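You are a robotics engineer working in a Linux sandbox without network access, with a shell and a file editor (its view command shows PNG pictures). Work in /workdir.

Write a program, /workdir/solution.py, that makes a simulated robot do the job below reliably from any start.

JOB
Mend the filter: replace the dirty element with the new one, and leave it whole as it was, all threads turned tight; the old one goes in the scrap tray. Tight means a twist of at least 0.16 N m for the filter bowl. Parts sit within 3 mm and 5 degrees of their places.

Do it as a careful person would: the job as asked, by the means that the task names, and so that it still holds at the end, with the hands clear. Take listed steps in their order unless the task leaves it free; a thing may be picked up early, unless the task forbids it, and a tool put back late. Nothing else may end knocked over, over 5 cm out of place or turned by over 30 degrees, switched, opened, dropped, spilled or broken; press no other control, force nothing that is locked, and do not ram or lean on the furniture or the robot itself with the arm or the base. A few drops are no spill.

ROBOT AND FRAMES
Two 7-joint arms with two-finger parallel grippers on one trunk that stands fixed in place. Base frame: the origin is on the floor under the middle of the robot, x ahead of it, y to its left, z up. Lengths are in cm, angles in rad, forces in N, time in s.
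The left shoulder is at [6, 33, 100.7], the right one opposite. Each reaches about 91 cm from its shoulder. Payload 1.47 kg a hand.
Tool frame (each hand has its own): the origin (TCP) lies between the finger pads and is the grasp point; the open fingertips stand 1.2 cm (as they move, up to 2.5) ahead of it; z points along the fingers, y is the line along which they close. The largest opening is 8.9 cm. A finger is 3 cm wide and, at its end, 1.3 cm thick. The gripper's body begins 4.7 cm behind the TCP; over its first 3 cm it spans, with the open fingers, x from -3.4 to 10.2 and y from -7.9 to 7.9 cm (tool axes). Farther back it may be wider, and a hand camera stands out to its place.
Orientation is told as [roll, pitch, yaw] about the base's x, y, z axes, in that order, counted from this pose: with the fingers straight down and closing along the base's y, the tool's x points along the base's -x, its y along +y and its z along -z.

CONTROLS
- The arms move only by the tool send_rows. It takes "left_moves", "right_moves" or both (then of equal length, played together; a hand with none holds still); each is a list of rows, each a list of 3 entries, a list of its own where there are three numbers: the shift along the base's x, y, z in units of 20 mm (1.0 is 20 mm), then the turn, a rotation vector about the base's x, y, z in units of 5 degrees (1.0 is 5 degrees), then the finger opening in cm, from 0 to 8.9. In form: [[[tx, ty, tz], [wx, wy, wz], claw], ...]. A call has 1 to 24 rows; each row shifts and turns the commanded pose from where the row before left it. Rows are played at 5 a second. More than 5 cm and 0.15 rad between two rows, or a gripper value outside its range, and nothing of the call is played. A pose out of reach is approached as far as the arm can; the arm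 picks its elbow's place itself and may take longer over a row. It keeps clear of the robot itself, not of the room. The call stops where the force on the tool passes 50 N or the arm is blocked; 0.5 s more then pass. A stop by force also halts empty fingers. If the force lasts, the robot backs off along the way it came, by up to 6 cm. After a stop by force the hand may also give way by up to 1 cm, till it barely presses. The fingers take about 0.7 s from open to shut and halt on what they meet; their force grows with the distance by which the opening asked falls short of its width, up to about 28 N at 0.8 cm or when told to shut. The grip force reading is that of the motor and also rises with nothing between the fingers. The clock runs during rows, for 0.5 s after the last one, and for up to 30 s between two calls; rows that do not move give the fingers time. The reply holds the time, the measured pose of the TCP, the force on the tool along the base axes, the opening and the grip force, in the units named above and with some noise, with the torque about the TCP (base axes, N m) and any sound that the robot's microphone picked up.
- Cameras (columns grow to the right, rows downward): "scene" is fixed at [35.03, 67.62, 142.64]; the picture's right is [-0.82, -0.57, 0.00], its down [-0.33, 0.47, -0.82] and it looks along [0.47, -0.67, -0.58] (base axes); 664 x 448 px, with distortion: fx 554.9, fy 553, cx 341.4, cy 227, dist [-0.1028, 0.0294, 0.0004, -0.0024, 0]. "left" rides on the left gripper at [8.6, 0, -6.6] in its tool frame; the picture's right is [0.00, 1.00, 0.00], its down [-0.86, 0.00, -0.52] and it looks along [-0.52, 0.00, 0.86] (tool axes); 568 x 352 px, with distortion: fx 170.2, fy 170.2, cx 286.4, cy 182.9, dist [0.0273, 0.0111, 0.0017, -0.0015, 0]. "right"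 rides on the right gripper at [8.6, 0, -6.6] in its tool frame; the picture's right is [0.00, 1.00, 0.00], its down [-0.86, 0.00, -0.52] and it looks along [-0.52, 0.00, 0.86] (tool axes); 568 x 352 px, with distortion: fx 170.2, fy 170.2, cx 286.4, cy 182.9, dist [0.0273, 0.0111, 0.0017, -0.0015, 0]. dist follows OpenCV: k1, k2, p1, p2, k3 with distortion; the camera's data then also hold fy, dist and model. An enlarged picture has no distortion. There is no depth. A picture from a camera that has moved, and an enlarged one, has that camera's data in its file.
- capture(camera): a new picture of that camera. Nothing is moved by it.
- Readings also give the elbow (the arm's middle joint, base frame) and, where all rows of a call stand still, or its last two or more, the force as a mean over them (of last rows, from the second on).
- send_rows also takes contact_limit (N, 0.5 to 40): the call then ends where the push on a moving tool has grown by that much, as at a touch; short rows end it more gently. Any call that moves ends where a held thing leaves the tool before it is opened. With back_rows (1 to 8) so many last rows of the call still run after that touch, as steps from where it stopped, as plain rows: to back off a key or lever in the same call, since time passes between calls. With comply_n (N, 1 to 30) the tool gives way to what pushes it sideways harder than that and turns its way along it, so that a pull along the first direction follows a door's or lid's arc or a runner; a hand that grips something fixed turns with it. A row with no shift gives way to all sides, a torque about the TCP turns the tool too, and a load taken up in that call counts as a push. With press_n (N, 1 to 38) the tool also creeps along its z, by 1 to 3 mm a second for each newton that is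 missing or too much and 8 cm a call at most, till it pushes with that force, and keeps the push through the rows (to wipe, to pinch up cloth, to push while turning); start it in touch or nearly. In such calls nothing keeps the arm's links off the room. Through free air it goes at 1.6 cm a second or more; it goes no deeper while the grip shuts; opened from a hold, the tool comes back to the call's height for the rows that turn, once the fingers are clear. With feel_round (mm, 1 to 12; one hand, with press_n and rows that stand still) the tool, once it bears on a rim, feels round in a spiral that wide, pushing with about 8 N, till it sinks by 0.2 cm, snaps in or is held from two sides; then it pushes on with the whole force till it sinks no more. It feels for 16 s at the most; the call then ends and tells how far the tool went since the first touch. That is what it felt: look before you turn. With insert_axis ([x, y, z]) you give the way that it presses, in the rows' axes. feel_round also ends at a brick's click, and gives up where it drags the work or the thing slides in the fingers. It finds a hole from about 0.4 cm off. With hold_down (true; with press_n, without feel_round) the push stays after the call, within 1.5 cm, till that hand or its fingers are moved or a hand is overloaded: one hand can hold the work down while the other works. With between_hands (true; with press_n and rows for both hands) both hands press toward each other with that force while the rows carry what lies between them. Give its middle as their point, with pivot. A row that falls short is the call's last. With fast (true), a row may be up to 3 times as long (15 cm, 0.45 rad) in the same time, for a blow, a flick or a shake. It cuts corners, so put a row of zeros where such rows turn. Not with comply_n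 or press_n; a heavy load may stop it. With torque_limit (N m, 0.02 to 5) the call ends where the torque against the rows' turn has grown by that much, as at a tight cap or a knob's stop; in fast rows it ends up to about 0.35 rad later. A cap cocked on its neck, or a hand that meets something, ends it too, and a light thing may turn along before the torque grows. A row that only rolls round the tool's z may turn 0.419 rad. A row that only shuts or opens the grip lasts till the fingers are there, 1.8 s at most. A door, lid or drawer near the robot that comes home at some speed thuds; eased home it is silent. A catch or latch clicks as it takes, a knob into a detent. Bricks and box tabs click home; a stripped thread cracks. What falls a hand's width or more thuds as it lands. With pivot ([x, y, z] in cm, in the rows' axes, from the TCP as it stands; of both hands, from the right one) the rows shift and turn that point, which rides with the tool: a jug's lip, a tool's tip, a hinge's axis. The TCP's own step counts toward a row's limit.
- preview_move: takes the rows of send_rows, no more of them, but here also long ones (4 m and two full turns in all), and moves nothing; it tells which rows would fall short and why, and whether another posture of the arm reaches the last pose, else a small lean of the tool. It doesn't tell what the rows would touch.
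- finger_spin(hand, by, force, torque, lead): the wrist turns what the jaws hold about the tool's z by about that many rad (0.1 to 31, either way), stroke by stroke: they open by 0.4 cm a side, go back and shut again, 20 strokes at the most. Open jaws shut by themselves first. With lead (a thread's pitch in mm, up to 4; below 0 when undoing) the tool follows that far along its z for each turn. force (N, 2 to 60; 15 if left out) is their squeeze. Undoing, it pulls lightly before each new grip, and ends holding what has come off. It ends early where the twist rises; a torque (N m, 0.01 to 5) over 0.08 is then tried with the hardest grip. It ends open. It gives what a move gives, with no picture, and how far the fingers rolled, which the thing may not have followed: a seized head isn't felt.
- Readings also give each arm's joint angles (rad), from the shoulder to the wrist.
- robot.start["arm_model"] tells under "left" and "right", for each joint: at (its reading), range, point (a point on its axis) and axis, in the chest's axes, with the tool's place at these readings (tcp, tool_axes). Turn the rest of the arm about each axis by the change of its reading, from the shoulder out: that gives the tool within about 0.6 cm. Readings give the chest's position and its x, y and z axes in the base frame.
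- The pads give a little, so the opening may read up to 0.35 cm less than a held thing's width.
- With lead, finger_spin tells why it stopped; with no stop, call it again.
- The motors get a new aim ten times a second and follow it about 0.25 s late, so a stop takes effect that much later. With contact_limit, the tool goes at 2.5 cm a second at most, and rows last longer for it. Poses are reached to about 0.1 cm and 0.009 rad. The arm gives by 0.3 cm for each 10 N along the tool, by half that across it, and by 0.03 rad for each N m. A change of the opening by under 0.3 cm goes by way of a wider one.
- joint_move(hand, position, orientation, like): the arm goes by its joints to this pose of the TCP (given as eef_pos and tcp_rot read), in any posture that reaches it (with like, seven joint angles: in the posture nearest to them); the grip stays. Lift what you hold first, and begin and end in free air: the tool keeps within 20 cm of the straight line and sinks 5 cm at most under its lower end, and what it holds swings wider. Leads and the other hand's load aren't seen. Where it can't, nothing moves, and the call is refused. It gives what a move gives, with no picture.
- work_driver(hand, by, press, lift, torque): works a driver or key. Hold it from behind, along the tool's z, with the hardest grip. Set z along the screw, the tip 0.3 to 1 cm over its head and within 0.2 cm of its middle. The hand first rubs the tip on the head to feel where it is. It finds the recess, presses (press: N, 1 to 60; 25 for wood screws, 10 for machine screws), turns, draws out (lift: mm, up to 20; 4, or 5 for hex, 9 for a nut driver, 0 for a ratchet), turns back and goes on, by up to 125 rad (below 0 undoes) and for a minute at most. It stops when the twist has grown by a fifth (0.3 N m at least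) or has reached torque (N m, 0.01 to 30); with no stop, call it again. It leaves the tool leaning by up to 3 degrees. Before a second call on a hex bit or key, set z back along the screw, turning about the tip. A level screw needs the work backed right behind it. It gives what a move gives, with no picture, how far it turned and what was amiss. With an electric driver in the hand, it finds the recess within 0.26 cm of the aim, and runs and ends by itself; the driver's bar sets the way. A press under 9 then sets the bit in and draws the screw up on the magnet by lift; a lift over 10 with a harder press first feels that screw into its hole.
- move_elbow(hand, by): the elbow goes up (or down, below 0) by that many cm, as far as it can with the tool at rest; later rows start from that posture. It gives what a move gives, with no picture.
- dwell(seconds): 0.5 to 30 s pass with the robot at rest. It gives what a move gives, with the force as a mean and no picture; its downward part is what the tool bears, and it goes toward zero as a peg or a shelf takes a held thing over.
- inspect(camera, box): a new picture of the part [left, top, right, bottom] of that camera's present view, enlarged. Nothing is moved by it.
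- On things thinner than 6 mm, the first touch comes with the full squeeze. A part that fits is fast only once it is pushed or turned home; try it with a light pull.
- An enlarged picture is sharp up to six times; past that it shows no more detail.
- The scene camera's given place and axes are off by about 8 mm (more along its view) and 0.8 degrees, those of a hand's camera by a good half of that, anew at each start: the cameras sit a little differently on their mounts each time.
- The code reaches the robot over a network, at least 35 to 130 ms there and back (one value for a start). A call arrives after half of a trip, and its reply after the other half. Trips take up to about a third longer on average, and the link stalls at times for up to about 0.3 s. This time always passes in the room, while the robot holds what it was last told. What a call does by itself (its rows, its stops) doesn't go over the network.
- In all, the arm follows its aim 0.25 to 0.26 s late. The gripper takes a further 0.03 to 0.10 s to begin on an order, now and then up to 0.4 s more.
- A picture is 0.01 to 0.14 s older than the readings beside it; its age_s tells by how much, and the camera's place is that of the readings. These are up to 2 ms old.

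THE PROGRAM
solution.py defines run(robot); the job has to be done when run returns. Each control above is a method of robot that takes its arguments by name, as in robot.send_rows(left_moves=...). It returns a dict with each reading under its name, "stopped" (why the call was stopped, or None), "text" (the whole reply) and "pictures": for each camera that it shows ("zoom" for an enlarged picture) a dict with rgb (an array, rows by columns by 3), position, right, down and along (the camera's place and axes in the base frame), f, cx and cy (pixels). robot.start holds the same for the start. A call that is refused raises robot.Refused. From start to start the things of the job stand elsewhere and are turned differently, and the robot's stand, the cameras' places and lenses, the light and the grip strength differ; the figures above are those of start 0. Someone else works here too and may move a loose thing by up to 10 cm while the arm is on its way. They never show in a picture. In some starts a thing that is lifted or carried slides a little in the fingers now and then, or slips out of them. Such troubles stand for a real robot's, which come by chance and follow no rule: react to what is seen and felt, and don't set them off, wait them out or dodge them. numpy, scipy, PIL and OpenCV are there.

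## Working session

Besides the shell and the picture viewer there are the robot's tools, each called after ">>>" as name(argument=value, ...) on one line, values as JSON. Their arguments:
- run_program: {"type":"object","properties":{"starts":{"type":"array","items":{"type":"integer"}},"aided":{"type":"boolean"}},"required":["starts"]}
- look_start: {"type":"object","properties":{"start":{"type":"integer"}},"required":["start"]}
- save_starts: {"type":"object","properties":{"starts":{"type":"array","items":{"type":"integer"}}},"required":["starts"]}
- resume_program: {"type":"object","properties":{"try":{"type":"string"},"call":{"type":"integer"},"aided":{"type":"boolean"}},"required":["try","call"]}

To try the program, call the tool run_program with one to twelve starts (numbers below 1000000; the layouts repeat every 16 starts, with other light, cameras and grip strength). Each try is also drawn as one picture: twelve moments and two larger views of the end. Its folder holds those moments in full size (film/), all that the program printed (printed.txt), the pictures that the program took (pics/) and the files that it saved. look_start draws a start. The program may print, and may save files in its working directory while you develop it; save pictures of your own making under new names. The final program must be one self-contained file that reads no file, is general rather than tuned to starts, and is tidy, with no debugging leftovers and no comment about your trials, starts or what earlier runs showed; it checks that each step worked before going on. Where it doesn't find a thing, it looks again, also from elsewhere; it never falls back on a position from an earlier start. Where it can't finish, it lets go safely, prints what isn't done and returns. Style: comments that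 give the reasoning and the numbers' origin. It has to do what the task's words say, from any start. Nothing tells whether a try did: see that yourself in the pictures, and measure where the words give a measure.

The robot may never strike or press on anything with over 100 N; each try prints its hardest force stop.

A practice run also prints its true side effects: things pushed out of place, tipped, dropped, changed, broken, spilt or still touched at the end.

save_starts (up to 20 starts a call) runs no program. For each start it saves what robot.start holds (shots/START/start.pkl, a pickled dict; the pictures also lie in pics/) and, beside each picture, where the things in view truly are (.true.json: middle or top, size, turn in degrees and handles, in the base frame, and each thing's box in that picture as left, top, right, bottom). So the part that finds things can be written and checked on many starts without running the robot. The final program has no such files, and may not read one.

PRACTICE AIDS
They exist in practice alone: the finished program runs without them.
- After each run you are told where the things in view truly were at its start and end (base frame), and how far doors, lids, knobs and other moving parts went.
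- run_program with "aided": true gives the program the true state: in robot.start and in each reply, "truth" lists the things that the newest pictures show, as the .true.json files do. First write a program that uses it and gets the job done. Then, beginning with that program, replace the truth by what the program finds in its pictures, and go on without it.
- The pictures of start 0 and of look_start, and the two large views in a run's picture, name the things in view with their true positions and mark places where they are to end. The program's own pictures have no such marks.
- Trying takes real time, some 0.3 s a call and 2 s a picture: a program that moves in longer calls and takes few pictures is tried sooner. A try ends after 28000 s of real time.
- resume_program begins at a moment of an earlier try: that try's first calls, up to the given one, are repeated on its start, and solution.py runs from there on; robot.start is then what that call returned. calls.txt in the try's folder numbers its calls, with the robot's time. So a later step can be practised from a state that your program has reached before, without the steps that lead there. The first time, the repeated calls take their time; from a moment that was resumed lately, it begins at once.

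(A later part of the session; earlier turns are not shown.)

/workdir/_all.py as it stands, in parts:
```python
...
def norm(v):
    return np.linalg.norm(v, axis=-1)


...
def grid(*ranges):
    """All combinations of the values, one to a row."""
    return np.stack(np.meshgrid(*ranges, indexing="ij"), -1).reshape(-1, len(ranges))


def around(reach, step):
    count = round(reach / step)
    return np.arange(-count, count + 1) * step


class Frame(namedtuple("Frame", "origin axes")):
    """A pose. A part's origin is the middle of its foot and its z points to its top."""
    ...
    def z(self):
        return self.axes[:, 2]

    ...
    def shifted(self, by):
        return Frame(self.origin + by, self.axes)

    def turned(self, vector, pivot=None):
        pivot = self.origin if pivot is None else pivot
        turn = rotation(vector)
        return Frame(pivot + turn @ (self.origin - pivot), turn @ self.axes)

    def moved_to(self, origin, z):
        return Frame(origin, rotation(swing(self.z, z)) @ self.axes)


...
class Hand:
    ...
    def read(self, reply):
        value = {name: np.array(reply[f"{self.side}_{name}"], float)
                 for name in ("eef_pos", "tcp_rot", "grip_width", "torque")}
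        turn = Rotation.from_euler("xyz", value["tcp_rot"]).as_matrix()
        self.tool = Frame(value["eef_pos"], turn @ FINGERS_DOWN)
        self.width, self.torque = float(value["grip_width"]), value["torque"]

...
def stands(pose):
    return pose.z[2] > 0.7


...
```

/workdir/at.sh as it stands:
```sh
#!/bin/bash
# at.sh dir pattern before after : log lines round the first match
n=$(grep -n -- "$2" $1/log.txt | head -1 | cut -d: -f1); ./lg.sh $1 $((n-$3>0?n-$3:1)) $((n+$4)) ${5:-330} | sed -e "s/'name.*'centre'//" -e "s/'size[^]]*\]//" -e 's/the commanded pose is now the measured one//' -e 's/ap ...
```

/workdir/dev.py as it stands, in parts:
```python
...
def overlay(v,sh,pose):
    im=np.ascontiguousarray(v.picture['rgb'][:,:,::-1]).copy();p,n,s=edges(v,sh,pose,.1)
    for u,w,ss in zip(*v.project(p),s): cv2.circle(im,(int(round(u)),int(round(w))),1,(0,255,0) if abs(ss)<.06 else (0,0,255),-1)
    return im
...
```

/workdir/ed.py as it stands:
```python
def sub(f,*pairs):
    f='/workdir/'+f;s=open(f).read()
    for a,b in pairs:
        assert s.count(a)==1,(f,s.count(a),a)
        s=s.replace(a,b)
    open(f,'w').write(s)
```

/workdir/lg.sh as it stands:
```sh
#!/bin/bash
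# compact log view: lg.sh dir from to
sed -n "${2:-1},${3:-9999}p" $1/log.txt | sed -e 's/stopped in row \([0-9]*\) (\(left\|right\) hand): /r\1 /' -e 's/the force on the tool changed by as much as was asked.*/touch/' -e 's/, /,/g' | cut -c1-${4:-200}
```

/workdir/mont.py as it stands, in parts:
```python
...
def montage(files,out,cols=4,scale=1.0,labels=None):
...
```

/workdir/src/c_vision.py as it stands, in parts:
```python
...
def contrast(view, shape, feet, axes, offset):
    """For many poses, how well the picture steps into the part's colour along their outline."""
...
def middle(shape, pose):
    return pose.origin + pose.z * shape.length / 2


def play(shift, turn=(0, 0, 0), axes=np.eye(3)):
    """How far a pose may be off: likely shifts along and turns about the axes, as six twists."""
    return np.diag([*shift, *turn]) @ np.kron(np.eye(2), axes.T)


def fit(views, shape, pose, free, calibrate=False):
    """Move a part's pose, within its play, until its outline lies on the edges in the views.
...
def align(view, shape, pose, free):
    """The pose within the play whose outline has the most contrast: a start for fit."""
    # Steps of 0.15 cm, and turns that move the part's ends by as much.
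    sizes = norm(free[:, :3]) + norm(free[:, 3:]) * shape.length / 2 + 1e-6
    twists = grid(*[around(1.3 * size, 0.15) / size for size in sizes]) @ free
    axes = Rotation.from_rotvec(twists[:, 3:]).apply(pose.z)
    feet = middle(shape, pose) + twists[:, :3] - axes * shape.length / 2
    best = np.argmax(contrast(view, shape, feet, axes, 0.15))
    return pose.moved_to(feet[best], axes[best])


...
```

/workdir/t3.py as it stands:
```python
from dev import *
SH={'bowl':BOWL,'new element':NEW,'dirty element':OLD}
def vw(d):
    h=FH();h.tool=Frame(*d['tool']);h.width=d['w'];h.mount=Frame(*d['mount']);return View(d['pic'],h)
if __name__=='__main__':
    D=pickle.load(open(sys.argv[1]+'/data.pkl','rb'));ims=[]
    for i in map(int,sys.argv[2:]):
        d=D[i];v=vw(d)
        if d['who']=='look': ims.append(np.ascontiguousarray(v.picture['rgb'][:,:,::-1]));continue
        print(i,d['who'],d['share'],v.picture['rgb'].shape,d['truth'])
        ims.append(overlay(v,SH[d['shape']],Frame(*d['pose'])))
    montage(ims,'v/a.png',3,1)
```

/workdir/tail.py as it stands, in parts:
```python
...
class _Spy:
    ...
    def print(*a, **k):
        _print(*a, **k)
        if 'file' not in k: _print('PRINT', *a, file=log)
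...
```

View /workdir/v/a.png

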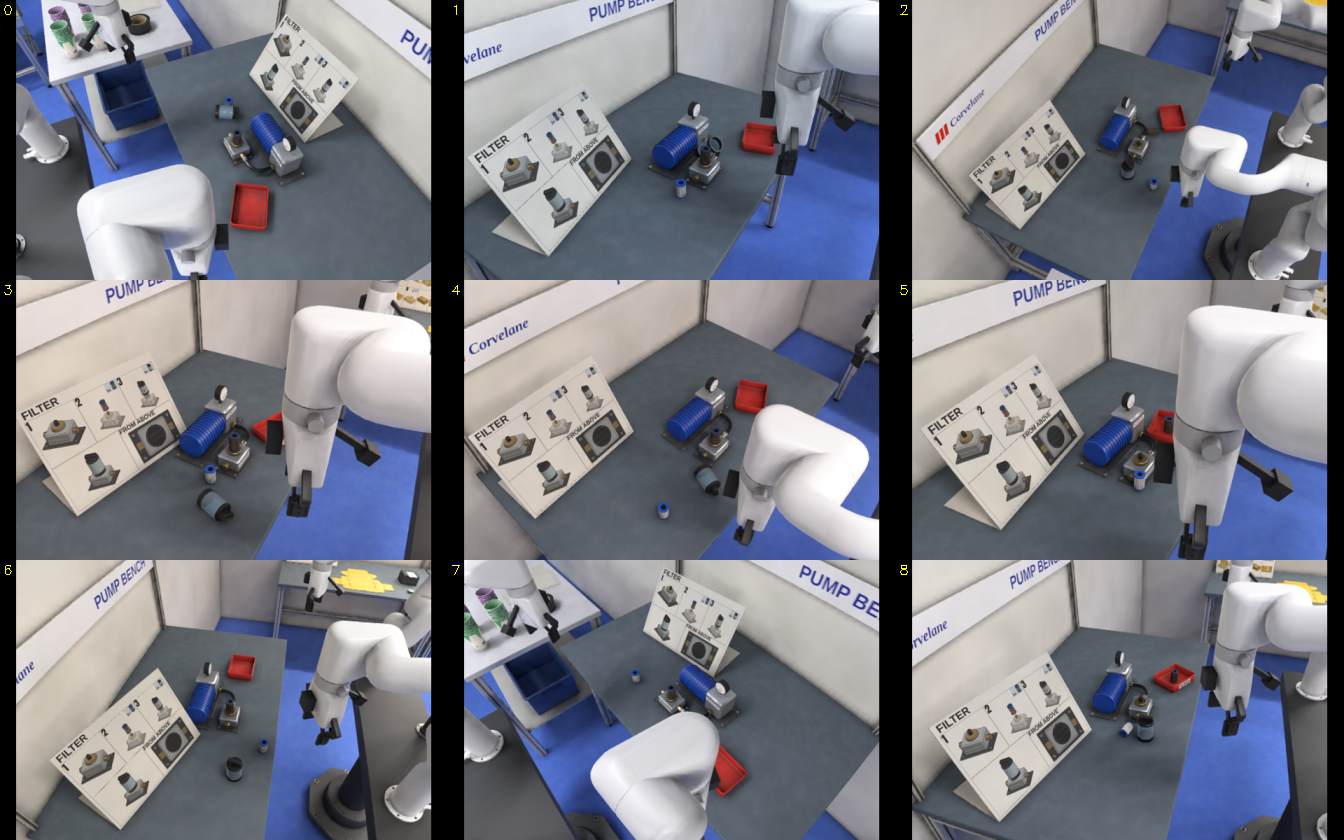

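```bash
cd /workdir && for s in 36 37 47 34; do echo == $s; ./at.sh runs/020_start$s "dirty element has left" 2 16 190 | grep -v recover; done; echo; echo == 36 new;  ./at.sh runs/020_start36 "new element has left" 2 50 190 | grep -v recover
```

```text
== 36
DROP scrap_old_element row 6 of 10
118 191.7 l put/travel/move 11 [64.22,-3.65,85.91] [0.0,-0.014,-2.407] F [0.5,0.0,0.3] Tz 0.04 w 0.0 q [0.85,0.518,1.311,1.084]  
PRINT the dirty element has left the fingers
   FIT 33 spot dirty element left share 0.15 [64.87,-2.9,77.18] tilt 0.0 err [0.97,-5.0,1.58] (90,-170.0) 
   FIT 34 spot dirty element left share 0.25 [62.89,0.35,76.79] tilt 0.0 err [-1.01,-1.75,1.19] (90,-170.0) 
   FIT 35 spot dirty element left share 0.08 [53.49,-5.19,76.79] tilt 0.0 err [-10.41,-7.29,1.19] (90,-170.0) 
   FIT 36 spot dirty element left share 0.22 [67.8,-15.53,76.63] tilt 0.0 err [3.9,-17.63,1.03] (90,-170.0) 
   FIT 37 spot dirty element left share 0.76 [63.94,2.13,75.43] tilt 90.0 err [0.04,0.03,-0.17] (90,-170.0) 
129 208.9 l take/travel/move 16 [63.94,2.97,94.13] [-0.003,0.003,1.749] F [0.2,0.2,-0.2] Tz 0.01 w 8.87 q [0.686,0.222,1.318,-1.025]  
130 210.3 l take/travel/move 4 [63.98,2.93,80.61] [-0.003,0.003,1.749] F [0.4,-0.4,1.0] Tz -0.02 w 8.87 q [0.698,0.274,1.011,-1.059]  
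131 212.0 l carry/take/set_fingers 3 [64.0,3.04,80.45] [-0.002,0.002,1.749] F [0.1,0.2,-0.3] Tz -0.03 w 5.27 q [0.695,0.272,1.014,-1.061]  
   FIT 39 spot dirty element left share 0.76 [64.04,2.15,75.46] tilt 90.0 err [0.14,0.05,-0.14] (90,-170.0) 
135 214.5 l take/travel/move 1 [63.92,2.92,82.04] [0.0,0.0,1.749] F [1.1,0.4,-0.9] Tz 0.01 w 5.27 q [0.698,0.264,1.044,-1.052]  
136 215.4 l take/travel/move 1 [64.05,2.89,82.09] [-0.002,0.002,1.749] F [0.1,-0.4,-0.5] Tz 0.0 w 5.27 q [0.695,0.264,1.051,-1.052]  
137 216.4 l take/travel/move 1 [64.2,2.82,80.64] [-0.002,0.002,1.749] F [-1.1,0.8,-0.7] Tz 0.02 w 5.27 q [0.689,0.267,1.025,-1.054]  
138 218.6 l carry/take/probe 8 [64.02,2.9,76.99] [0.0,0.002,1.749] F [0.2,-0.4,-0.8] Tz -0.03 w 5.27 q [0.681,0.274,0.953,-1.061]  
== 37
DROP scrap_old_element row 3 of 20
114 178.8 l put/travel/move 8 [66.43,-0.39,86.27] [-0.002,0.004,-1.962] F [0.2,0.0,-0.4] Tz 0.0 w 0.0 q [0.812,0.546,1.332,1.471]  
PRINT the dirty element has left the fingers
   FIT 33 spot dirty element left share 0.19 [66.47,-1.98,76.74] tilt 0.0 err [3.27,2.62,0.24] (180,37.0) 
   FIT 34 spot dirty element left share 0.95 [63.15,-4.61,76.7] tilt 0.0 err [-0.05,-0.01,0.2] (180,37.0) 
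122 193.8 l take/travel/move 4 [63.1,-4.58,94.21] [0.005,0.447,-2.094] F [0.0,-0.7,-0.6] Tz -0.01 w 8.86 q [1.002,0.22,1.543,1.593]  
123 195.1 l take/travel/move 3 [63.09,-4.49,83.3] [0.0,0.451,-2.094] F [0.2,0.0,-0.1] Tz 0.0 w 8.86 q [1.089,0.272,1.286,1.62]  
124 196.7 l carry/take/set_fingers 3 [63.09,-4.51,83.3] [0.0,0.451,-2.096] F [-0.1,-0.2,-0.4] Tz -0.02 w 5.29 q [1.089,0.274,1.286,1.62]  
   FIT 36 spot dirty element left share 0.97 [63.1,-4.75,76.5] tilt 0.0 err [-0.1,-0.15,-0.0] (180,37.0) 
128 198.9 l take/travel/move 1 [63.03,-4.69,83.3] [0.0,0.451,-2.096] F [0.2,0.5,-0.4] Tz -0.01 w 5.29 q [1.087,0.272,1.29,1.623]  
129 199.7 l take/travel/move 1 [63.04,-4.69,83.06] [0.0,0.451,-2.096] F [0.3,-0.1,0.0] Tz 0.02 w 5.29 q [1.089,0.274,1.286,1.623]  
130 201.9 l carry/take/probe 8 [63.11,-4.77,79.23] [0.0,0.451,-2.096] F [0.8,1.0,0.6] Tz 0.0 w 5.29 q [1.082,0.283,1.227,1.644]  
   FIT 38 spot dirty element left share 0.99 [63.08,-4.76,76.52] tilt 0.0 err [-0.12,-0.16,0.02] (180,37.0) 
134 204.9 l take/grip/set_fingers 3 [63.11,-4.77,79.26] [0.0,0.451,-2.096] F [0.1,-0.5,0.2] Tz 0.03 w 3.12 q [1.082,0.283,1.227,1.644]  
135 206.3 l carry/take/probe 4 [63.1,-4.74,81.27] [0.0,0.451,-2.096] F [-0.1,0.3,-0.7] Tz 0.04 w 3.12 q [1.084,0.272,1.257,1.635]  
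136 207.4 l put/travel/move 2 [62.95,-4.68,84.82] [0.0,0.451,-2.096] F [0.3,0.3,-0.4] Tz -0.01 w 3.12 q [1.084,0.253,1.314,1.621]  
== 47
DROP scrap_old_element row 5 of 11
123 204.1 r put/travel/move 10 [63.41,-15.57,86.17] [0.0,-0.005,-0.318] F [0.2,-0.6,-0.1] Tz 0.0 w 0.0 q [-0.201,-0.415,1.04,-2.276]  >> heard: thud
PRINT the dirty element has left the fingers
   FIT 33 spot dirty element right share 0.10 [63.62,-16.49,76.41] tilt 0.0 err [0.92,-4.89,-0.09] (0,-106.0) 
   FIT 34 spot dirty element right share 0.94 [62.71,-11.67,76.67] tilt 0.0 err [0.01,-0.07,0.17] (0,-106.0) 
131 222.7 r take/travel/move 17 [62.72,-11.69,94.18] [0.0,0.002,-2.623] F [0.3,-0.6,-0.3] Tz -0.02 w 8.86 q [0.147,-0.141,1.201,-0.073]  
132 224.7 r take/travel/move 3 [62.8,-11.73,82.84] [0.002,0.002,-2.622] F [0.1,-0.1,0.3] Tz 0.03 w 8.86 q [0.155,-0.182,0.935,-0.051]  
133 226.3 r carry/take/set_fingers 3 [62.8,-11.73,82.84] [0.002,0.002,-2.622] F [-0.4,0.5,0.3] Tz -0.03 w 5.27 q [0.155,-0.182,0.935,-0.051]  
   FIT 36 spot dirty element right share 0.97 [62.67,-11.72,76.48] tilt 0.0 err [-0.03,-0.12,-0.02] (0,-106.0) 
137 228.6 r take/travel/move 1 [62.8,-11.73,82.84] [0.002,0.002,-2.622] F [-0.3,-0.1,0.0] Tz -0.01 w 5.27 q [0.155,-0.182,0.935,-0.051]  
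138 229.4 r take/travel/move 1 [62.79,-11.74,82.62] [0.002,0.002,-2.622] F [-0.2,-0.7,-0.3] Tz 0.01 w 5.27 q [0.155,-0.182,0.932,-0.051]  
139 232.3 r carry/take/probe 11 [62.77,-11.8,77.41] [0.002,0.002,-2.622] F [0.2,-0.2,-0.6] Tz -0.04 w 5.27 q [0.168,-0.204,0.826,-0.037]  
   FIT 38 spot dirty element right share 0.93 [62.78,-11.69,76.65] tilt 0.0 err [0.08,-0.09,0.15] (0,-106.0) 
143 235.2 r take/grip/set_fingers 3 [62.77,-11.81,77.41] [0.002,0.002,-2.622] F [-0.2,0.0,0.2] Tz 0.01 w 2.99 q [0.166,-0.204,0.824,-0.037]  
144 237.4 r carry/take/probe 4 [62.77,-11.77,79.36] [0.002,0.002,-2.622] F [-0.3,-0.4,0.3] Tz -0.02 w 2.99 q [0.164,-0.195,0.862,-0.042]  
145 238.6 r put/travel/move 2 [62.74,-11.7,82.81] [0.0,0.003,-2.622] F [0.1,0.4,-0.1] Tz 0.0 w 2.99 q [0.157,-0.178,0.932,-0.051]  
== 34
DROP scrap_old_element row 9 of 17
117 192.2 r put/travel/move 14 [63.73,-10.82,88.44] [-0.031,-0.073,-1.504] F [0.1,-0.6,0.1] Tz -0.04 w 0.0 q [0.52,0.052,1.173,-1.29]  
PRINT the dirty element has left the fingers
   FIT 33 spot dirty element right share 0.14 [64.25,-9.53,76.73] tilt 0.0 err [-2.15,-1.43,1.13] (90,119.0) 
   FIT 34 spot dirty element right share 0.26 [46.57,-0.48,76.74] tilt 0.0 err [-19.83,7.62,1.14] (90,119.0) 
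   FIT 35 spot dirty element right share 0.06 [50.92,-7.87,76.59] tilt 0.0 err [-15.48,0.23,0.99] (90,119.0) 
   FIT 36 spot dirty element right share 0.04 [50.27,-32.17,76.45] tilt 0.0 err [-16.13,-24.07,0.85] (90,119.0) 
   FIT 37 spot dirty element right share 0.78 [66.51,-7.97,75.51] tilt 90.0 err [0.11,0.13,-0.09] (90,119.0) 
PRINT stopped,as the dirty element lies where the fingers cannot get at it. Not done: put the dirty element in the scrap tray; fit the new element; screw the bowl on tight
128 205.4 r park/travel/move 3 [63.54,-10.76,105.65] [-0.031,-0.073,-1.504] F [0.8,0.5,-0.6] Tz 0.0 w 8.87 q [0.501,0.061,1.674,-1.302]  
129 207.6 r park/travel/move 8 [41.64,-33.1,105.77] [-0.002,0.0,-1.874] F [-0.2,0.7,-0.2] Tz 0.0 w 8.87 q [0.424,-0.147,1.386,-1.127]  
130 210.2 r withdraw/park/unfold 0 [42.07,-32.96,105.78] [0.003,0.002,-0.401] F [0.0,0.4,-0.3] Tz -0.03 w 8.87 q [0.195,-0.061,1.374,-2.679]  

== 36 new
DROP fit_new_element row 2 of 7
177 268.7 l put/travel/move 7 [69.6,20.64,86.77] [0.0,0.003,-2.911] F [0.3,-0.5,-0.2] Tz 0.0 w 0.02 q [0.607,0.475,1.18,0.176]  >> heard: thud
PRINT the new element has left the fingers
   FIT 53 spot new element left share 0.08 [68.28,21.11,76.78] tilt 0.0 err [-0.32,-2.09,0.28] (0,179.0) 
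   FIT 54 spot new element left share 0.95 [68.7,23.24,76.75] tilt 0.0 err [0.1,0.04,0.25] (0,179.0) 
185 284.1 l take/travel/move 14 [68.72,23.22,94.71] [0.002,-0.002,-1.045] F [1.0,-0.5,0.2] Tz 0.0 w 8.86 q [0.738,0.649,1.407,1.925]  
186 285.5 l take/travel/move 3 [68.62,23.52,82.68] [0.002,-0.002,-1.045] F [0.7,0.6,0.2] Tz 0.02 w 8.86 q [0.761,0.754,1.161,1.848]  
187 287.1 l carry/take/set_fingers 3 [68.61,23.47,82.68] [0.002,-0.002,-1.047] F [0.1,-0.1,-0.6] Tz 0.02 w 5.24 q [0.761,0.754,1.161,1.848]  
   FIT 56 spot new element left share 0.96 [68.63,23.3,76.73] tilt 0.0 err [0.03,0.1,0.23] (0,179.0) 
191 289.5 l take/travel/move 1 [68.61,23.47,82.68] [0.002,-0.002,-1.047] F [-0.6,0.4,0.0] Tz 0.03 w 5.24 q [0.761,0.754,1.161,1.848]  
192 290.3 l take/travel/move 1 [68.61,23.47,82.68] [0.002,-0.002,-1.047] F [0.4,-0.1,0.2] Tz 0.02 w 5.24 q [0.761,0.754,1.161,1.848]  
193 292.3 l carry/take/probe 7 [68.58,23.31,79.45] [0.002,0.0,-1.047] F [1.1,-0.1,-0.1] Tz -0.02 w 5.24 q [0.749,0.78,1.105,1.838]  
   FIT 58 spot new element left share 0.95 [68.66,23.25,76.59] tilt 0.0 err [0.06,0.05,0.09] (0,179.0) 
197 295.5 l take/grip/set_fingers 3 [68.57,23.32,79.47] [0.002,-0.002,-1.047] F [-0.6,0.0,0.3] Tz -0.03 w 3.08 q [0.749,0.78,1.105,1.836]  
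198 296.9 l carry/take/probe 4 [68.58,23.24,81.57] [0.002,-0.002,-1.047] F [-0.2,0.3,-0.6] Tz -0.03 w 3.08 q [0.756,0.756,1.136,1.85]  
199 298.6 l put/travel/move 4 [68.72,23.18,89.29] [0.002,-0.002,-1.047] F [0.2,0.4,-0.5] Tz 0.01 w 3.08 q [0.764,0.695,1.29,1.888]  
200 300.0 l put/travel/move 4 [68.29,14.22,89.16] [0.003,0.0,-1.536] F [0.0,1.0,-0.7] Tz -0.02 w 3.08 q [0.799,0.623,1.292,1.59]  
   FIT 60 check_load new element left share 0.93 [68.37,14.06,86.17] tilt 0.0 err [0.17,0.06,0.07] (0,151.0) 
      INHAND true [-0.13,-0.07,3.02] was [-0.1,0.0,2.88] tool tilt 0.2
204 302.3 l carry/put/move 1 [68.14,14.1,89.21] [0.002,-0.002,-1.534] F [0.9,0.8,0.3] Tz 0.02 w 3.08 q [0.805,0.623,1.292,1.593]  
205 303.5 l carry/put/probe 3 [68.23,14.09,87.85] [0.002,-0.002,-1.536] F [-1.0,-0.1,-0.5] Tz 0.0 w 3.08 q [0.819,0.658,1.274,1.576]  
206 304.8 l carry/put/creep_to 3 [68.46,14.08,87.83] [0.002,-0.002,-1.534] F [0.6,-0.5,0.1] Tz -0.02 w 3.08 q [0.81,0.66,1.281,1.578]  
207 308.3 l carry/put/probe 16 [68.54,14.02,84.99] [0.0,0.0,-1.534] F [-1.7,2.6,1.4] Tz -0.04 w 3.08 q [0.803,0.674,1.229,1.571] STOP r14 touch
208 309.7 l put/let_go/set_fingers 3 [68.54,13.84,84.96] [0.0,0.0,-1.534] F [-0.5,0.0,0.1] Tz -0.02 w 5.25 q [0.805,0.674,1.23,1.573]  
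209 310.7 l put/let_go/move 1 [68.66,14.09,88.07] [0.0,0.0,-1.534] F [-1.1,-0.5,-0.4] Tz -0.03 w 5.25 q [0.792,0.646,1.29,1.587]  
   FIT 62 spot new element left share 0.92 [68.64,13.89,81.9] tilt 0.4 err [0.14,-0.01,-0.1] (0,152.0) 
PRINT done: fit the new element
213 316.3 l take/travel/move 13 [59.48,24.72,88.01] [0.004,-0.004,3.135] F [0.3,-0.8,-0.3] Tz -0.02 w 5.25 q [0.771,0.321,0.977,-0.072]  
214 317.1 l take/travel/move 1 [59.49,24.68,86.02] [0.002,-0.004,3.14] F [-0.8,0.4,0.0] Tz -0.03 w 5.32 q [0.759,0.346,0.934,-0.082]  
215 318.6 l carry/take/set_fingers 3 [59.46,24.65,85.98] [0.002,-0.005,3.14] F [0.1,-0.2,-0.2] Tz -0.04 w 7.59 q [0.759,0.346,0.934,-0.082]  
   FIT 64 spot bowl left share 0.94 [59.58,24.75,78.73] tilt 0.0 err [0.18,0.05,0.23] (0,-31.0) 
219 321.0 l take/travel/move 1 [59.52,24.57,86.22] [0.002,-0.004,3.14] F [-0.3,-0.8,0.3] Tz -0.01 w 7.59 q [0.759,0.344,0.939,-0.08]  
220 321.8 l take/travel/move 1 [59.52,24.58,86.31] [0.002,-0.005,3.14] F [-0.1,0.0,0.1] Tz -0.02 w 7.59 q [0.761,0.342,0.941,-0.079]  
221 325.3 l carry/take/probe 14 [59.57,24.64,79.34] [0.002,-0.005,3.14] F [-0.2,-0.2,-0.4] Tz 0.01 w 7.59 q [0.717,0.456,0.803,-0.154]  
   FIT 66 spot bowl left share 0.83 [59.54,24.74,78.59] tilt 0.0 err [0.14,0.04,0.09] (0,-31.0) 
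225 328.4 l take/grip/set_fingers 3 [59.57,24.62,79.34] [0.002,-0.005,3.14] F [-0.6,-0.3,0.1] Tz 0.01 w 5.17 q [0.717,0.456,0.803,-0.154]  
226 329.8 l carry/take/probe 4 [59.51,24.71,81.37] [0.002,-0.005,3.14] F [0.2,0.5,-0.2] Tz -0.03 w 5.17 q [0.731,0.421,0.84,-0.133]  
227 331.5 l put/travel/move 5 [59.38,24.52,92.37] [0.002,-0.005,3.14] F [0.0,-0.7,-1.4] Tz 0.01 w 5.17 q [0.808,0.276,1.084,-0.035]  
228 333.8 l put/travel/move 8 [68.53,13.82,92.31] [0.002,-0.007,2.016] F [1.1,0.3,-1.2] Tz 0.0 w 5.17 q [0.546,0.274,1.302,-0.963]  
   FIT 68 check_load bowl left share 0.68 [68.55,13.88,91.75] tilt 0.2 err [0.15,-0.12,0.25] (0,-95.0) 
      INHAND true [-0.19,-0.02,0.74] was [-0.03,-0.0,0.75] tool tilt 0.3
232 336.0 l carry/put/move 1 [68.49,13.82,92.11] [0.004,-0.004,2.016] F [0.0,-0.1,-0.3] Tz -0.01 w 5.17 q [0.546,0.276,1.295,-0.963]  
233 339.3 l carry/put/probe 13 [68.59,13.8,85.89] [0.004,-0.004,2.016] F [-0.3,-0.3,0.4] Tz 0.01 w 5.17 q [0.569,0.319,1.154,-0.991]  
234 340.5 l carry/put/creep_to 3 [68.36,13.86,85.78] [0.004,-0.004,2.016] F [0.9,0.2,-1.1] Tz -0.02 w 5.17 q [0.574,0.318,1.147,-0.993]  
235 342.7 l carry/put/probe 11 [68.52,13.92,84.47] [-0.005,0.002,2.014] F [6.1,-1.2,-1.3] Tz 0.0 w 5.17 q [0.571,0.321,1.103,-0.998] STOP r8 touch
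236 344.6 l put/let_go/set_fingers 3 [68.53,13.91,84.47] [-0.003,0.002,2.014] F [0.6,-0.1,0.6] Tz 0.02 w 7.61 q [0.571,0.321,1.103,-0.998]  
237 345.6 l put/let_go/move 2 [68.45,13.9,91.38] [0.005,-0.005,2.014] F [-0.3,-0.9,-0.3] Tz -0.02 w 7.61 q [0.552,0.283,1.279,-0.97]  
   FIT 70 spot bowl left share 0.87 [68.63,14.02,83.8] tilt 0.7 err [0.13,0.02,0.2] (0,-94.0) 
241 352.8 l grip_bowl/travel/move 24 [68.38,13.88,91.68] [0.012,-0.007,-0.941] F [0.0,0.3,-0.4] Tz -0.02 w 7.61 q [0.85,0.707,1.374,2.162]  
242 353.6 l grip_bowl/travel/move 1 [68.29,13.79,91.47] [0.012,-0.005,-0.944] F [0.0,0.3,0.4] Tz 0.03 w 7.61 q [0.855,0.707,1.368,2.161]  
```

```bash
cd /workdir && cat > t8.py <<'E'
from t3 import *
# last close look of each run with the machine's boxes drawn
ims=[]
for a in sys.argv[1:]:
    f,i=a.split(':');D=pickle.load(open('runs/'+f+'/data.pkl','rb'));d=D[int(i)];v=vw(d)
    im=cv2.resize(np.ascontiguousarray(v.picture['rgb'][:,:,::-1]),None,fx=1,fy=1);ims.append(im)
montage(ims,'v/a.png',3,1.1)
E
for s in 32 33 34 43 46 47; do echo $s; grep -A40 "left the fingers" runs/020_start$s/log.txt | grep FIT | awk '$8>0.4' | tail -3; done
```

```text
32
   FIT 56 spot bowl left share 0.15 [47.06, 9.03, 78.4] tilt 0.0 err [-25.04, -10.67, 1.8] (91, 60.0) 
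   FIT 57 spot bowl left share 0.12 [52.42, 10.31, 78.55] tilt 0.0 err [-19.68, -9.39, 1.95] (91, 60.0) 
   FIT 58 spot bowl left share 0.18 [62.01, -12.64, 79.09] tilt 0.0 err [-10.09, -32.34, 2.49] (91, 60.0) 
33
   FIT 56 spot bowl left share 0.13 [52.35, 0.62, 78.44] tilt 0.0 err [-19.75, -4.88, 0.64] (136, -97.0) 
   FIT 57 spot bowl left share 0.25 [68.58, 14.19, 83.08] tilt 2.5 err [-3.52, 8.69, 5.28] (136, -97.0) 
   FIT 58 spot bowl left share 0.40 [75.82, 8.3, 76.98] tilt 90.0 err [3.72, 2.8, -0.82] (136, -97.0) 
34
   FIT 37 spot dirty element right share 0.78 [66.51, -7.97, 75.51] tilt 90.0 err [0.11, 0.13, -0.09] (90, 119.0) 
43
   FIT 38 spot new element right share 0.97 [62.21, 10.56, 76.64] tilt 0.0 err [-0.09, -0.04, 0.14] (0, -168.0) 
   FIT 40 spot new element right share 1.00 [62.2, 10.54, 76.63] tilt 0.0 err [-0.1, -0.06, 0.13] (0, -168.0) 
   FIT 43 spot new element right share 0.90 [65.61, 4.63, 76.76] tilt 0.0 err [0.01, 0.03, -0.24] (0, -180.0) 
46
   FIT 28 spot bowl left share 0.28 [66.33, -4.32, 78.43] tilt 0.0 err [6.43, 10.18, 1.73] (90, 27.0) 
   FIT 29 spot bowl left share 0.26 [68.33, 4.19, 83.85] tilt 2.8 err [8.43, 18.69, 7.15] (90, 27.0) 
   FIT 30 spot bowl left share 0.81 [59.84, -14.55, 76.53] tilt 90.0 err [-0.06, -0.05, -0.17] (90, 27.0) 
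47
   FIT 46 spot new element left share 0.95 [69.7, 20.85, 76.65] tilt 0.0 err [-0.0, 0.05, 0.15] (0, -23.0) 
   FIT 48 spot new element left share 1.00 [69.72, 20.86, 76.67] tilt 0.0 err [0.02, 0.06, 0.17] (0, -23.0) 
   FIT 53 spot new element left share 0.89 [70.15, 10.85, 75.42] tilt 90.0 err [-0.05, 0.25, -0.18] (90, -12.0) 
```

```bash
cd /workdir && python3 - <<'E'
from t3 import *
ims=[]
for f,idx in (('020_start47',(44,46,53)),('020_start37',(28,30,34,36)),('018_start40',(60,62,64)),('020_start33',(58,)),('020_start34',(37,))):
    D=pickle.load(open('runs/'+f+'/data.pkl','rb'))
    for i in idx:
        d=D[i];im=np.ascontiguousarray(d['pic']['rgb'][:,:,::-1]);s=420/max(im.shape[:2]);ims.append(cv2.resize(im,None,fx=s,fy=s));print(f,i,d['who'],d.get('truth'))
montage(ims,'v/a.png',4,1)
E
```

```text
020_start47 44 look None
020_start47 46 spot {'name': 'element', 'centre': [69.7, 20.8, 76.5], 'size': [3.1, 3.1, 5.0], 'yaw': -23.0, 'tilt': 0, 'foot_top_z': [74.0, 79.0]}
020_start47 53 spot {'name': 'element', 'centre': [70.2, 10.6, 75.6], 'size': [3.1, 3.1, 5.0], 'yaw': -12.0, 'tilt': 90, 'foot_top_z': [73.6, 77.5]}
020_start37 28 look None
020_start37 30 look None
020_start37 34 spot {'name': 'dirty element', 'centre': [63.2, -4.6, 76.5], 'size': [3.1, 3.1, 5.0], 'yaw': 37.0, 'tilt': 180, 'foot_top_z': [74.0, 79.0]}
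020_start37 36 spot {'name': 'dirty element', 'centre': [63.2, -4.6, 76.5], 'size': [3.1, 3.1, 5.0], 'yaw': 37.0, 'tilt': 180, 'foot_top_z': [74.0, 79.0]}
018_start40 60 spot {'name': 'element', 'centre': [63.2, 20.1, 75.6], 'size': [3.1, 3.1, 5.0], 'yaw': 4.0, 'tilt': 90, 'foot_top_z': [74.0, 77.2]}
018_start40 62 spot {'name': 'element', 'centre': [63.2, 20.1, 75.6], 'size': [3.1, 3.1, 5.0], 'yaw': 4.0, 'tilt': 90, 'foot_top_z': [74.0, 77.2]}
018_start40 64 spot {'name': 'element', 'centre': [63.2, 20.1, 75.6], 'size': [3.1, 3.1, 5.0], 'yaw': 4.0, 'tilt': 90, 'foot_top_z': [74.0, 77.2]}
020_start33 58 spot {'name': 'filter bowl', 'centre': [72.1, 5.5, 77.8], 'size': [5.4, 5.4, 9.0], 'yaw': -97.0, 'tilt': 136, 'foot_top_z': [72.6, 83.0]}
020_start34 37 spot {'name': 'dirty element', 'centre': [66.4, -8.1, 75.6], 'size': [3.1, 3.1, 5.0], 'yaw': 119.0, 'tilt': 90, 'foot_top_z': [73.4, 77.7]}
```

View /workdir/v/a.png

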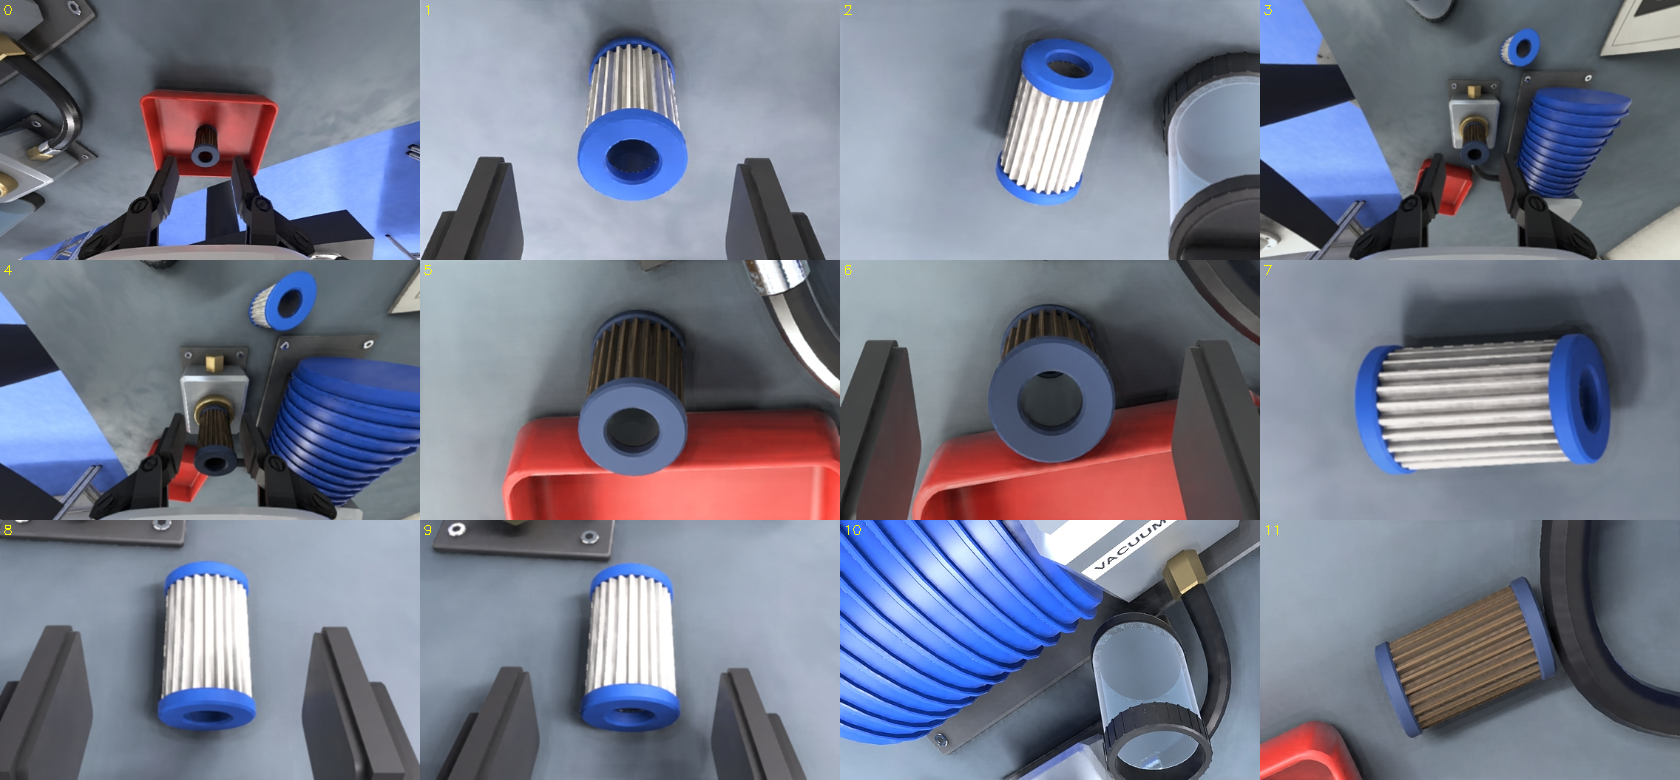

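```bash
cd /workdir && python3 - <<'E'
import pickle,glob,numpy as np
for f in sorted(glob.glob('runs/01[4-9]_*/data.pkl')+glob.glob('runs/020_*/data.pkl')):
    try: D=[d for d in pickle.load(open(f,'rb')) if d['who']=='look' and 'all' in d]
    except Exception as e: continue
    for a,b in zip(D,D[1:]):
        for n in ('element','filter bowl','scrap tray','dirty element'):
            if n in a['all'] and n in b['all']:
                p,q=np.array(a['all'][n]['centre']),np.array(b['all'][n]['centre'])
                if np.linalg.norm((p-q)[:2])>1.5 and abs(p[2]-q[2])<.2 and p[2]<79 and b['all'][n]['tilt']==a['all'][n]['tilt']==0:
                    print(f[5:16],n,p[:2],'->',q[:2],'t',a['clock'],b['clock'],'hand',a['tool'][0].round(0),b['tool'][0].round(0),'w',a['w'],b['w'])
E
```

```text
017_start16 element [72.9 20.5] -> [72. 26.] t 201.5 216.4 hand [ 62. -19.  83.] [73. 20. 83.] w 5.28 5.23
017_start21 element [73.5 13.4] -> [80.5 14.8] t 203.0 229.9 hand [ 61. -14.  83.] [73. 14. 82.] w 5.39 5.39
017_start22 filter bowl [56.6  3.9] -> [58.9 11.5] t 247.7 255.0 hand [69.  4. 88.] [57.  4. 86.] w 5.29 7.59
018_start39 element [65.1 32.1] -> [64.2 17.7] t 229.1 244.5 hand [65. 32. 79.] [68.  9. 97.] w 5.25 8.83
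019_start40 element [59.4 19.7] -> [53.3 27.3] t 205.0 226.9 hand [ 67. -14.  83.] [59. 20. 82.] w 5.33 5.3
020_start32 element [72.9 20.5] -> [74.5 23.5] t 86.2 149.4 hand [ 57.  20. 106.] [ 63.  16. 100.] w 8.88 8.9
020_start36 element [70.4 29.2] -> [68.6 23.2] t 260.8 277.0 hand [71. 29. 77.] [70. 20. 95.] w 5.29 8.86
020_start45 element [56.5 19.2] -> [53.9 20.8] t 90.3 155.2 hand [ 57.  20. 106.] [ 68.  22. 100.] w 8.86 8.88
```

```bash
cd /workdir && cp -r src src_020 && python3 - <<'E'
from ed import sub
sub('src/c_vision.py',
('''    # Steps of 0.15 cm, and turns that move the part's ends by as much.
    sizes = norm(free[:, :3]) + norm(free[:, 3:]) * shape.length / 2 + 1e-6
    twists = grid(*[around(1.3 * size, 0.15) / size for size in sizes]) @ free
    axes = Rotation.from_rotvec(twists[:, 3:]).apply(pose.z)
    feet = middle(shape, pose) + twists[:, :3] - axes * shape.length / 2
    best = np.argmax(contrast(view, shape, feet, axes, 0.15))
    return pose.moved_to(feet[best], axes[best])
''','''    scatter = np.random.default_rng(0).uniform(-1, 1, (3000, 6)) @ free
    # All over the play at first, and then ever closer round the best so far.
    for spread, offset in ((1.3, 0.25), (0.5, 0.15), (0.2, 0.15)):
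        axes = Rotation.from_rotvec(spread * scatter[:, 3:]).apply(pose.z)
        feet = middle(shape, pose) + spread * scatter[:, :3] - axes * shape.length / 2
        best = np.argmax(contrast(view, shape, feet, axes, offset))
        pose = pose.moved_to(feet[best], axes[best])
    return pose
'''))
E
cat > t9.py <<'E'
from t3 import *
import time
# refit the stored enlarged pictures from disturbed guesses, old align against new
ns={};exec(''.join(open(f).read() for f in sorted(glob.glob('src_020/*.py'))),ns)
rng=np.random.default_rng(1);R={}
for f in sorted(glob.glob('runs/019_*/data.pkl'))[:8]+sorted(glob.glob('runs/020_*/data.pkl'))[:8]:
    for d in pickle.load(open(f,'rb')):
        if d['who'] not in('spot','check_load') or not d['truth'] or d['clock']<85: continue
        sh=SH[d['shape']];p=Frame(*d['pose']);c=np.array(d['truth']['centre'])
        if norm(middle(sh,p)-c)>1: continue
        tw=rng.uniform(-1,1,6)@d['free'];g=p.turned(tw[3:],middle(sh,p)).shifted(tw[:3]);row=[]
        for al,free in ((ns['align'],d['free']),(align,d['free']),(align,play((.9,.9,.9),(.2,.2,.2)))):
            v=vw(d);t=time.time();q,s=fit([v],sh,al(v,sh,g,free),free);row+=[s,norm((middle(sh,q)-c)[:2]),abs((middle(sh,q)-c)[2]),abs(math.degrees(math.acos(min(1,abs(q.z[2]))))-min(d['truth']['tilt'],180-d['truth']['tilt'])),time.time()-t]
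        R.setdefault((d['who'],d['shape'],bool(stands(p))),[]).append(row)
for k,r in sorted(R.items()):
    r=np.array(r);print(k,len(r));print('  mean',r.mean(0));print('  worst',np.where(np.arange(15)%5==0,r.min(0),r.max(0)))
E
python3 t9.py
```

```text
('check_load', 'bowl', False) 15
  mean [0.65 0.19 0.09 0.53 0.04 0.63 0.17 0.09 0.47 0.29 0.84 0.13 0.09 2.27 0.29]
  worst [0.49 0.53 0.25 0.97 0.05 0.47 0.37 0.27 0.89 0.42 0.42 0.52 0.75 7.23 0.36]
('check_load', 'bowl', True) 19
  mean [0.61 0.21 0.32 0.4  0.04 0.7  0.19 0.31 0.52 0.3  0.59 0.54 0.49 7.21 0.3 ]
  worst [ 0.42  0.33  0.55  1.26  0.05  0.42  0.37  0.92  1.38  0.38  0.4   1.27  1.65 13.92  0.38]
('check_load', 'dirty element', False) 1
  mean [0.79 0.04 0.16 0.99 0.04 0.84 0.13 0.28 0.83 0.31 0.84 0.06 0.24 0.54 0.32]
  worst [0.79 0.04 0.16 0.99 0.04 0.84 0.13 0.28 0.83 0.31 0.84 0.06 0.24 0.54 0.32]
('check_load', 'dirty element', True) 8
  mean [0.83 0.18 0.26 0.3  0.04 0.85 0.17 0.16 0.45 0.3  0.96 0.14 0.18 1.06 0.31]
  worst [0.65 0.4  0.71 0.96 0.05 0.74 0.31 0.46 0.74 0.37 0.83 0.48 0.42 2.93 0.41]
('check_load', 'new element', True) 13
  mean [0.9  0.21 0.16 0.33 0.04 0.89 0.18 0.14 0.36 0.31 0.94 0.21 0.18 0.5  0.32]
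  worst [0.7  0.33 0.35 0.84 0.05 0.72 0.42 0.28 0.63 0.39 0.8  0.61 0.85 2.57 0.43]
('spot', 'bowl', False) 53
  mean [0.78 0.2  0.13 0.43 0.43 0.79 0.2  0.11 0.43 0.29 0.82 0.13 0.11 2.2  0.29]
  worst [0.51 0.83 0.47 1.   0.61 0.44 1.   0.42 1.   0.4  0.54 0.68 0.9  7.74 0.41]
('spot', 'bowl', True) 46
  mean [0.87 0.12 0.16 0.17 0.06 0.87 0.12 0.16 0.17 0.31 0.87 0.13 0.15 0.69 0.31]
  worst [0.76 0.2  0.3  0.79 0.08 0.73 0.22 0.41 0.81 0.39 0.69 0.42 0.25 7.79 0.4 ]
('spot', 'dirty element', False) 5
  mean [0.76 0.11 0.17 0.   0.24 0.73 0.12 0.13 0.   0.28 0.81 0.81 0.73 6.91 0.29]
  worst [ 0.69  0.15  0.29  0.    0.28  0.64  0.17  0.23  0.    0.3   0.74  2.7   2.11 19.59  0.32]
('spot', 'dirty element', True) 31
  mean [0.94 0.14 0.11 0.36 0.04 0.93 0.15 0.1  0.36 0.29 0.94 0.13 0.17 0.66 0.3 ]
  worst [0.67 0.32 0.4  2.25 0.08 0.58 0.34 0.36 2.44 0.4  0.64 0.78 0.75 5.71 0.4 ]
('spot', 'new element', True) 46
  mean [0.96 0.12 0.14 0.11 0.06 0.96 0.12 0.14 0.1  0.31 0.97 0.13 0.16 0.27 0.31]
  worst [0.9  0.27 0.37 0.96 0.09 0.9  0.28 0.44 1.19 0.44 0.9  0.27 0.61 0.64 0.43]
```

```bash
cd /workdir && python3 - <<'E'
from t3 import *
ims=[]
for f,idx in (('020_start38',(30,32,34,36,42)),('020_start39',(31,35)),('020_start45',(30,42)),('020_start36',(37,39)),('020_start34',(37,))):
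    D=pickle.load(open('runs/'+f+'/data.pkl','rb'))
    for i in idx:
        d=D[i];im=overlay(vw(d),SH[d['shape']],Frame(*d['pose']));s=460/max(im.shape[:2]);ims.append(cv2.resize(im,None,fx=s,fy=s));print(f,i,d['who'],round(d['share'],2))
montage(ims,'v/a.png',4,1)
E
```

```text
020_start38 30 spot 0.76
020_start38 32 spot 0.88
020_start38 34 spot 0.66
020_start38 36 check_load 0.62
020_start38 42 spot 0.8
020_start39 31 spot 0.84
020_start39 35 spot 0.74
020_start45 30 spot 0.74
020_start45 42 spot 0.68
020_start36 37 spot 0.76
020_start36 39 spot 0.76
020_start34 37 spot 0.78
```

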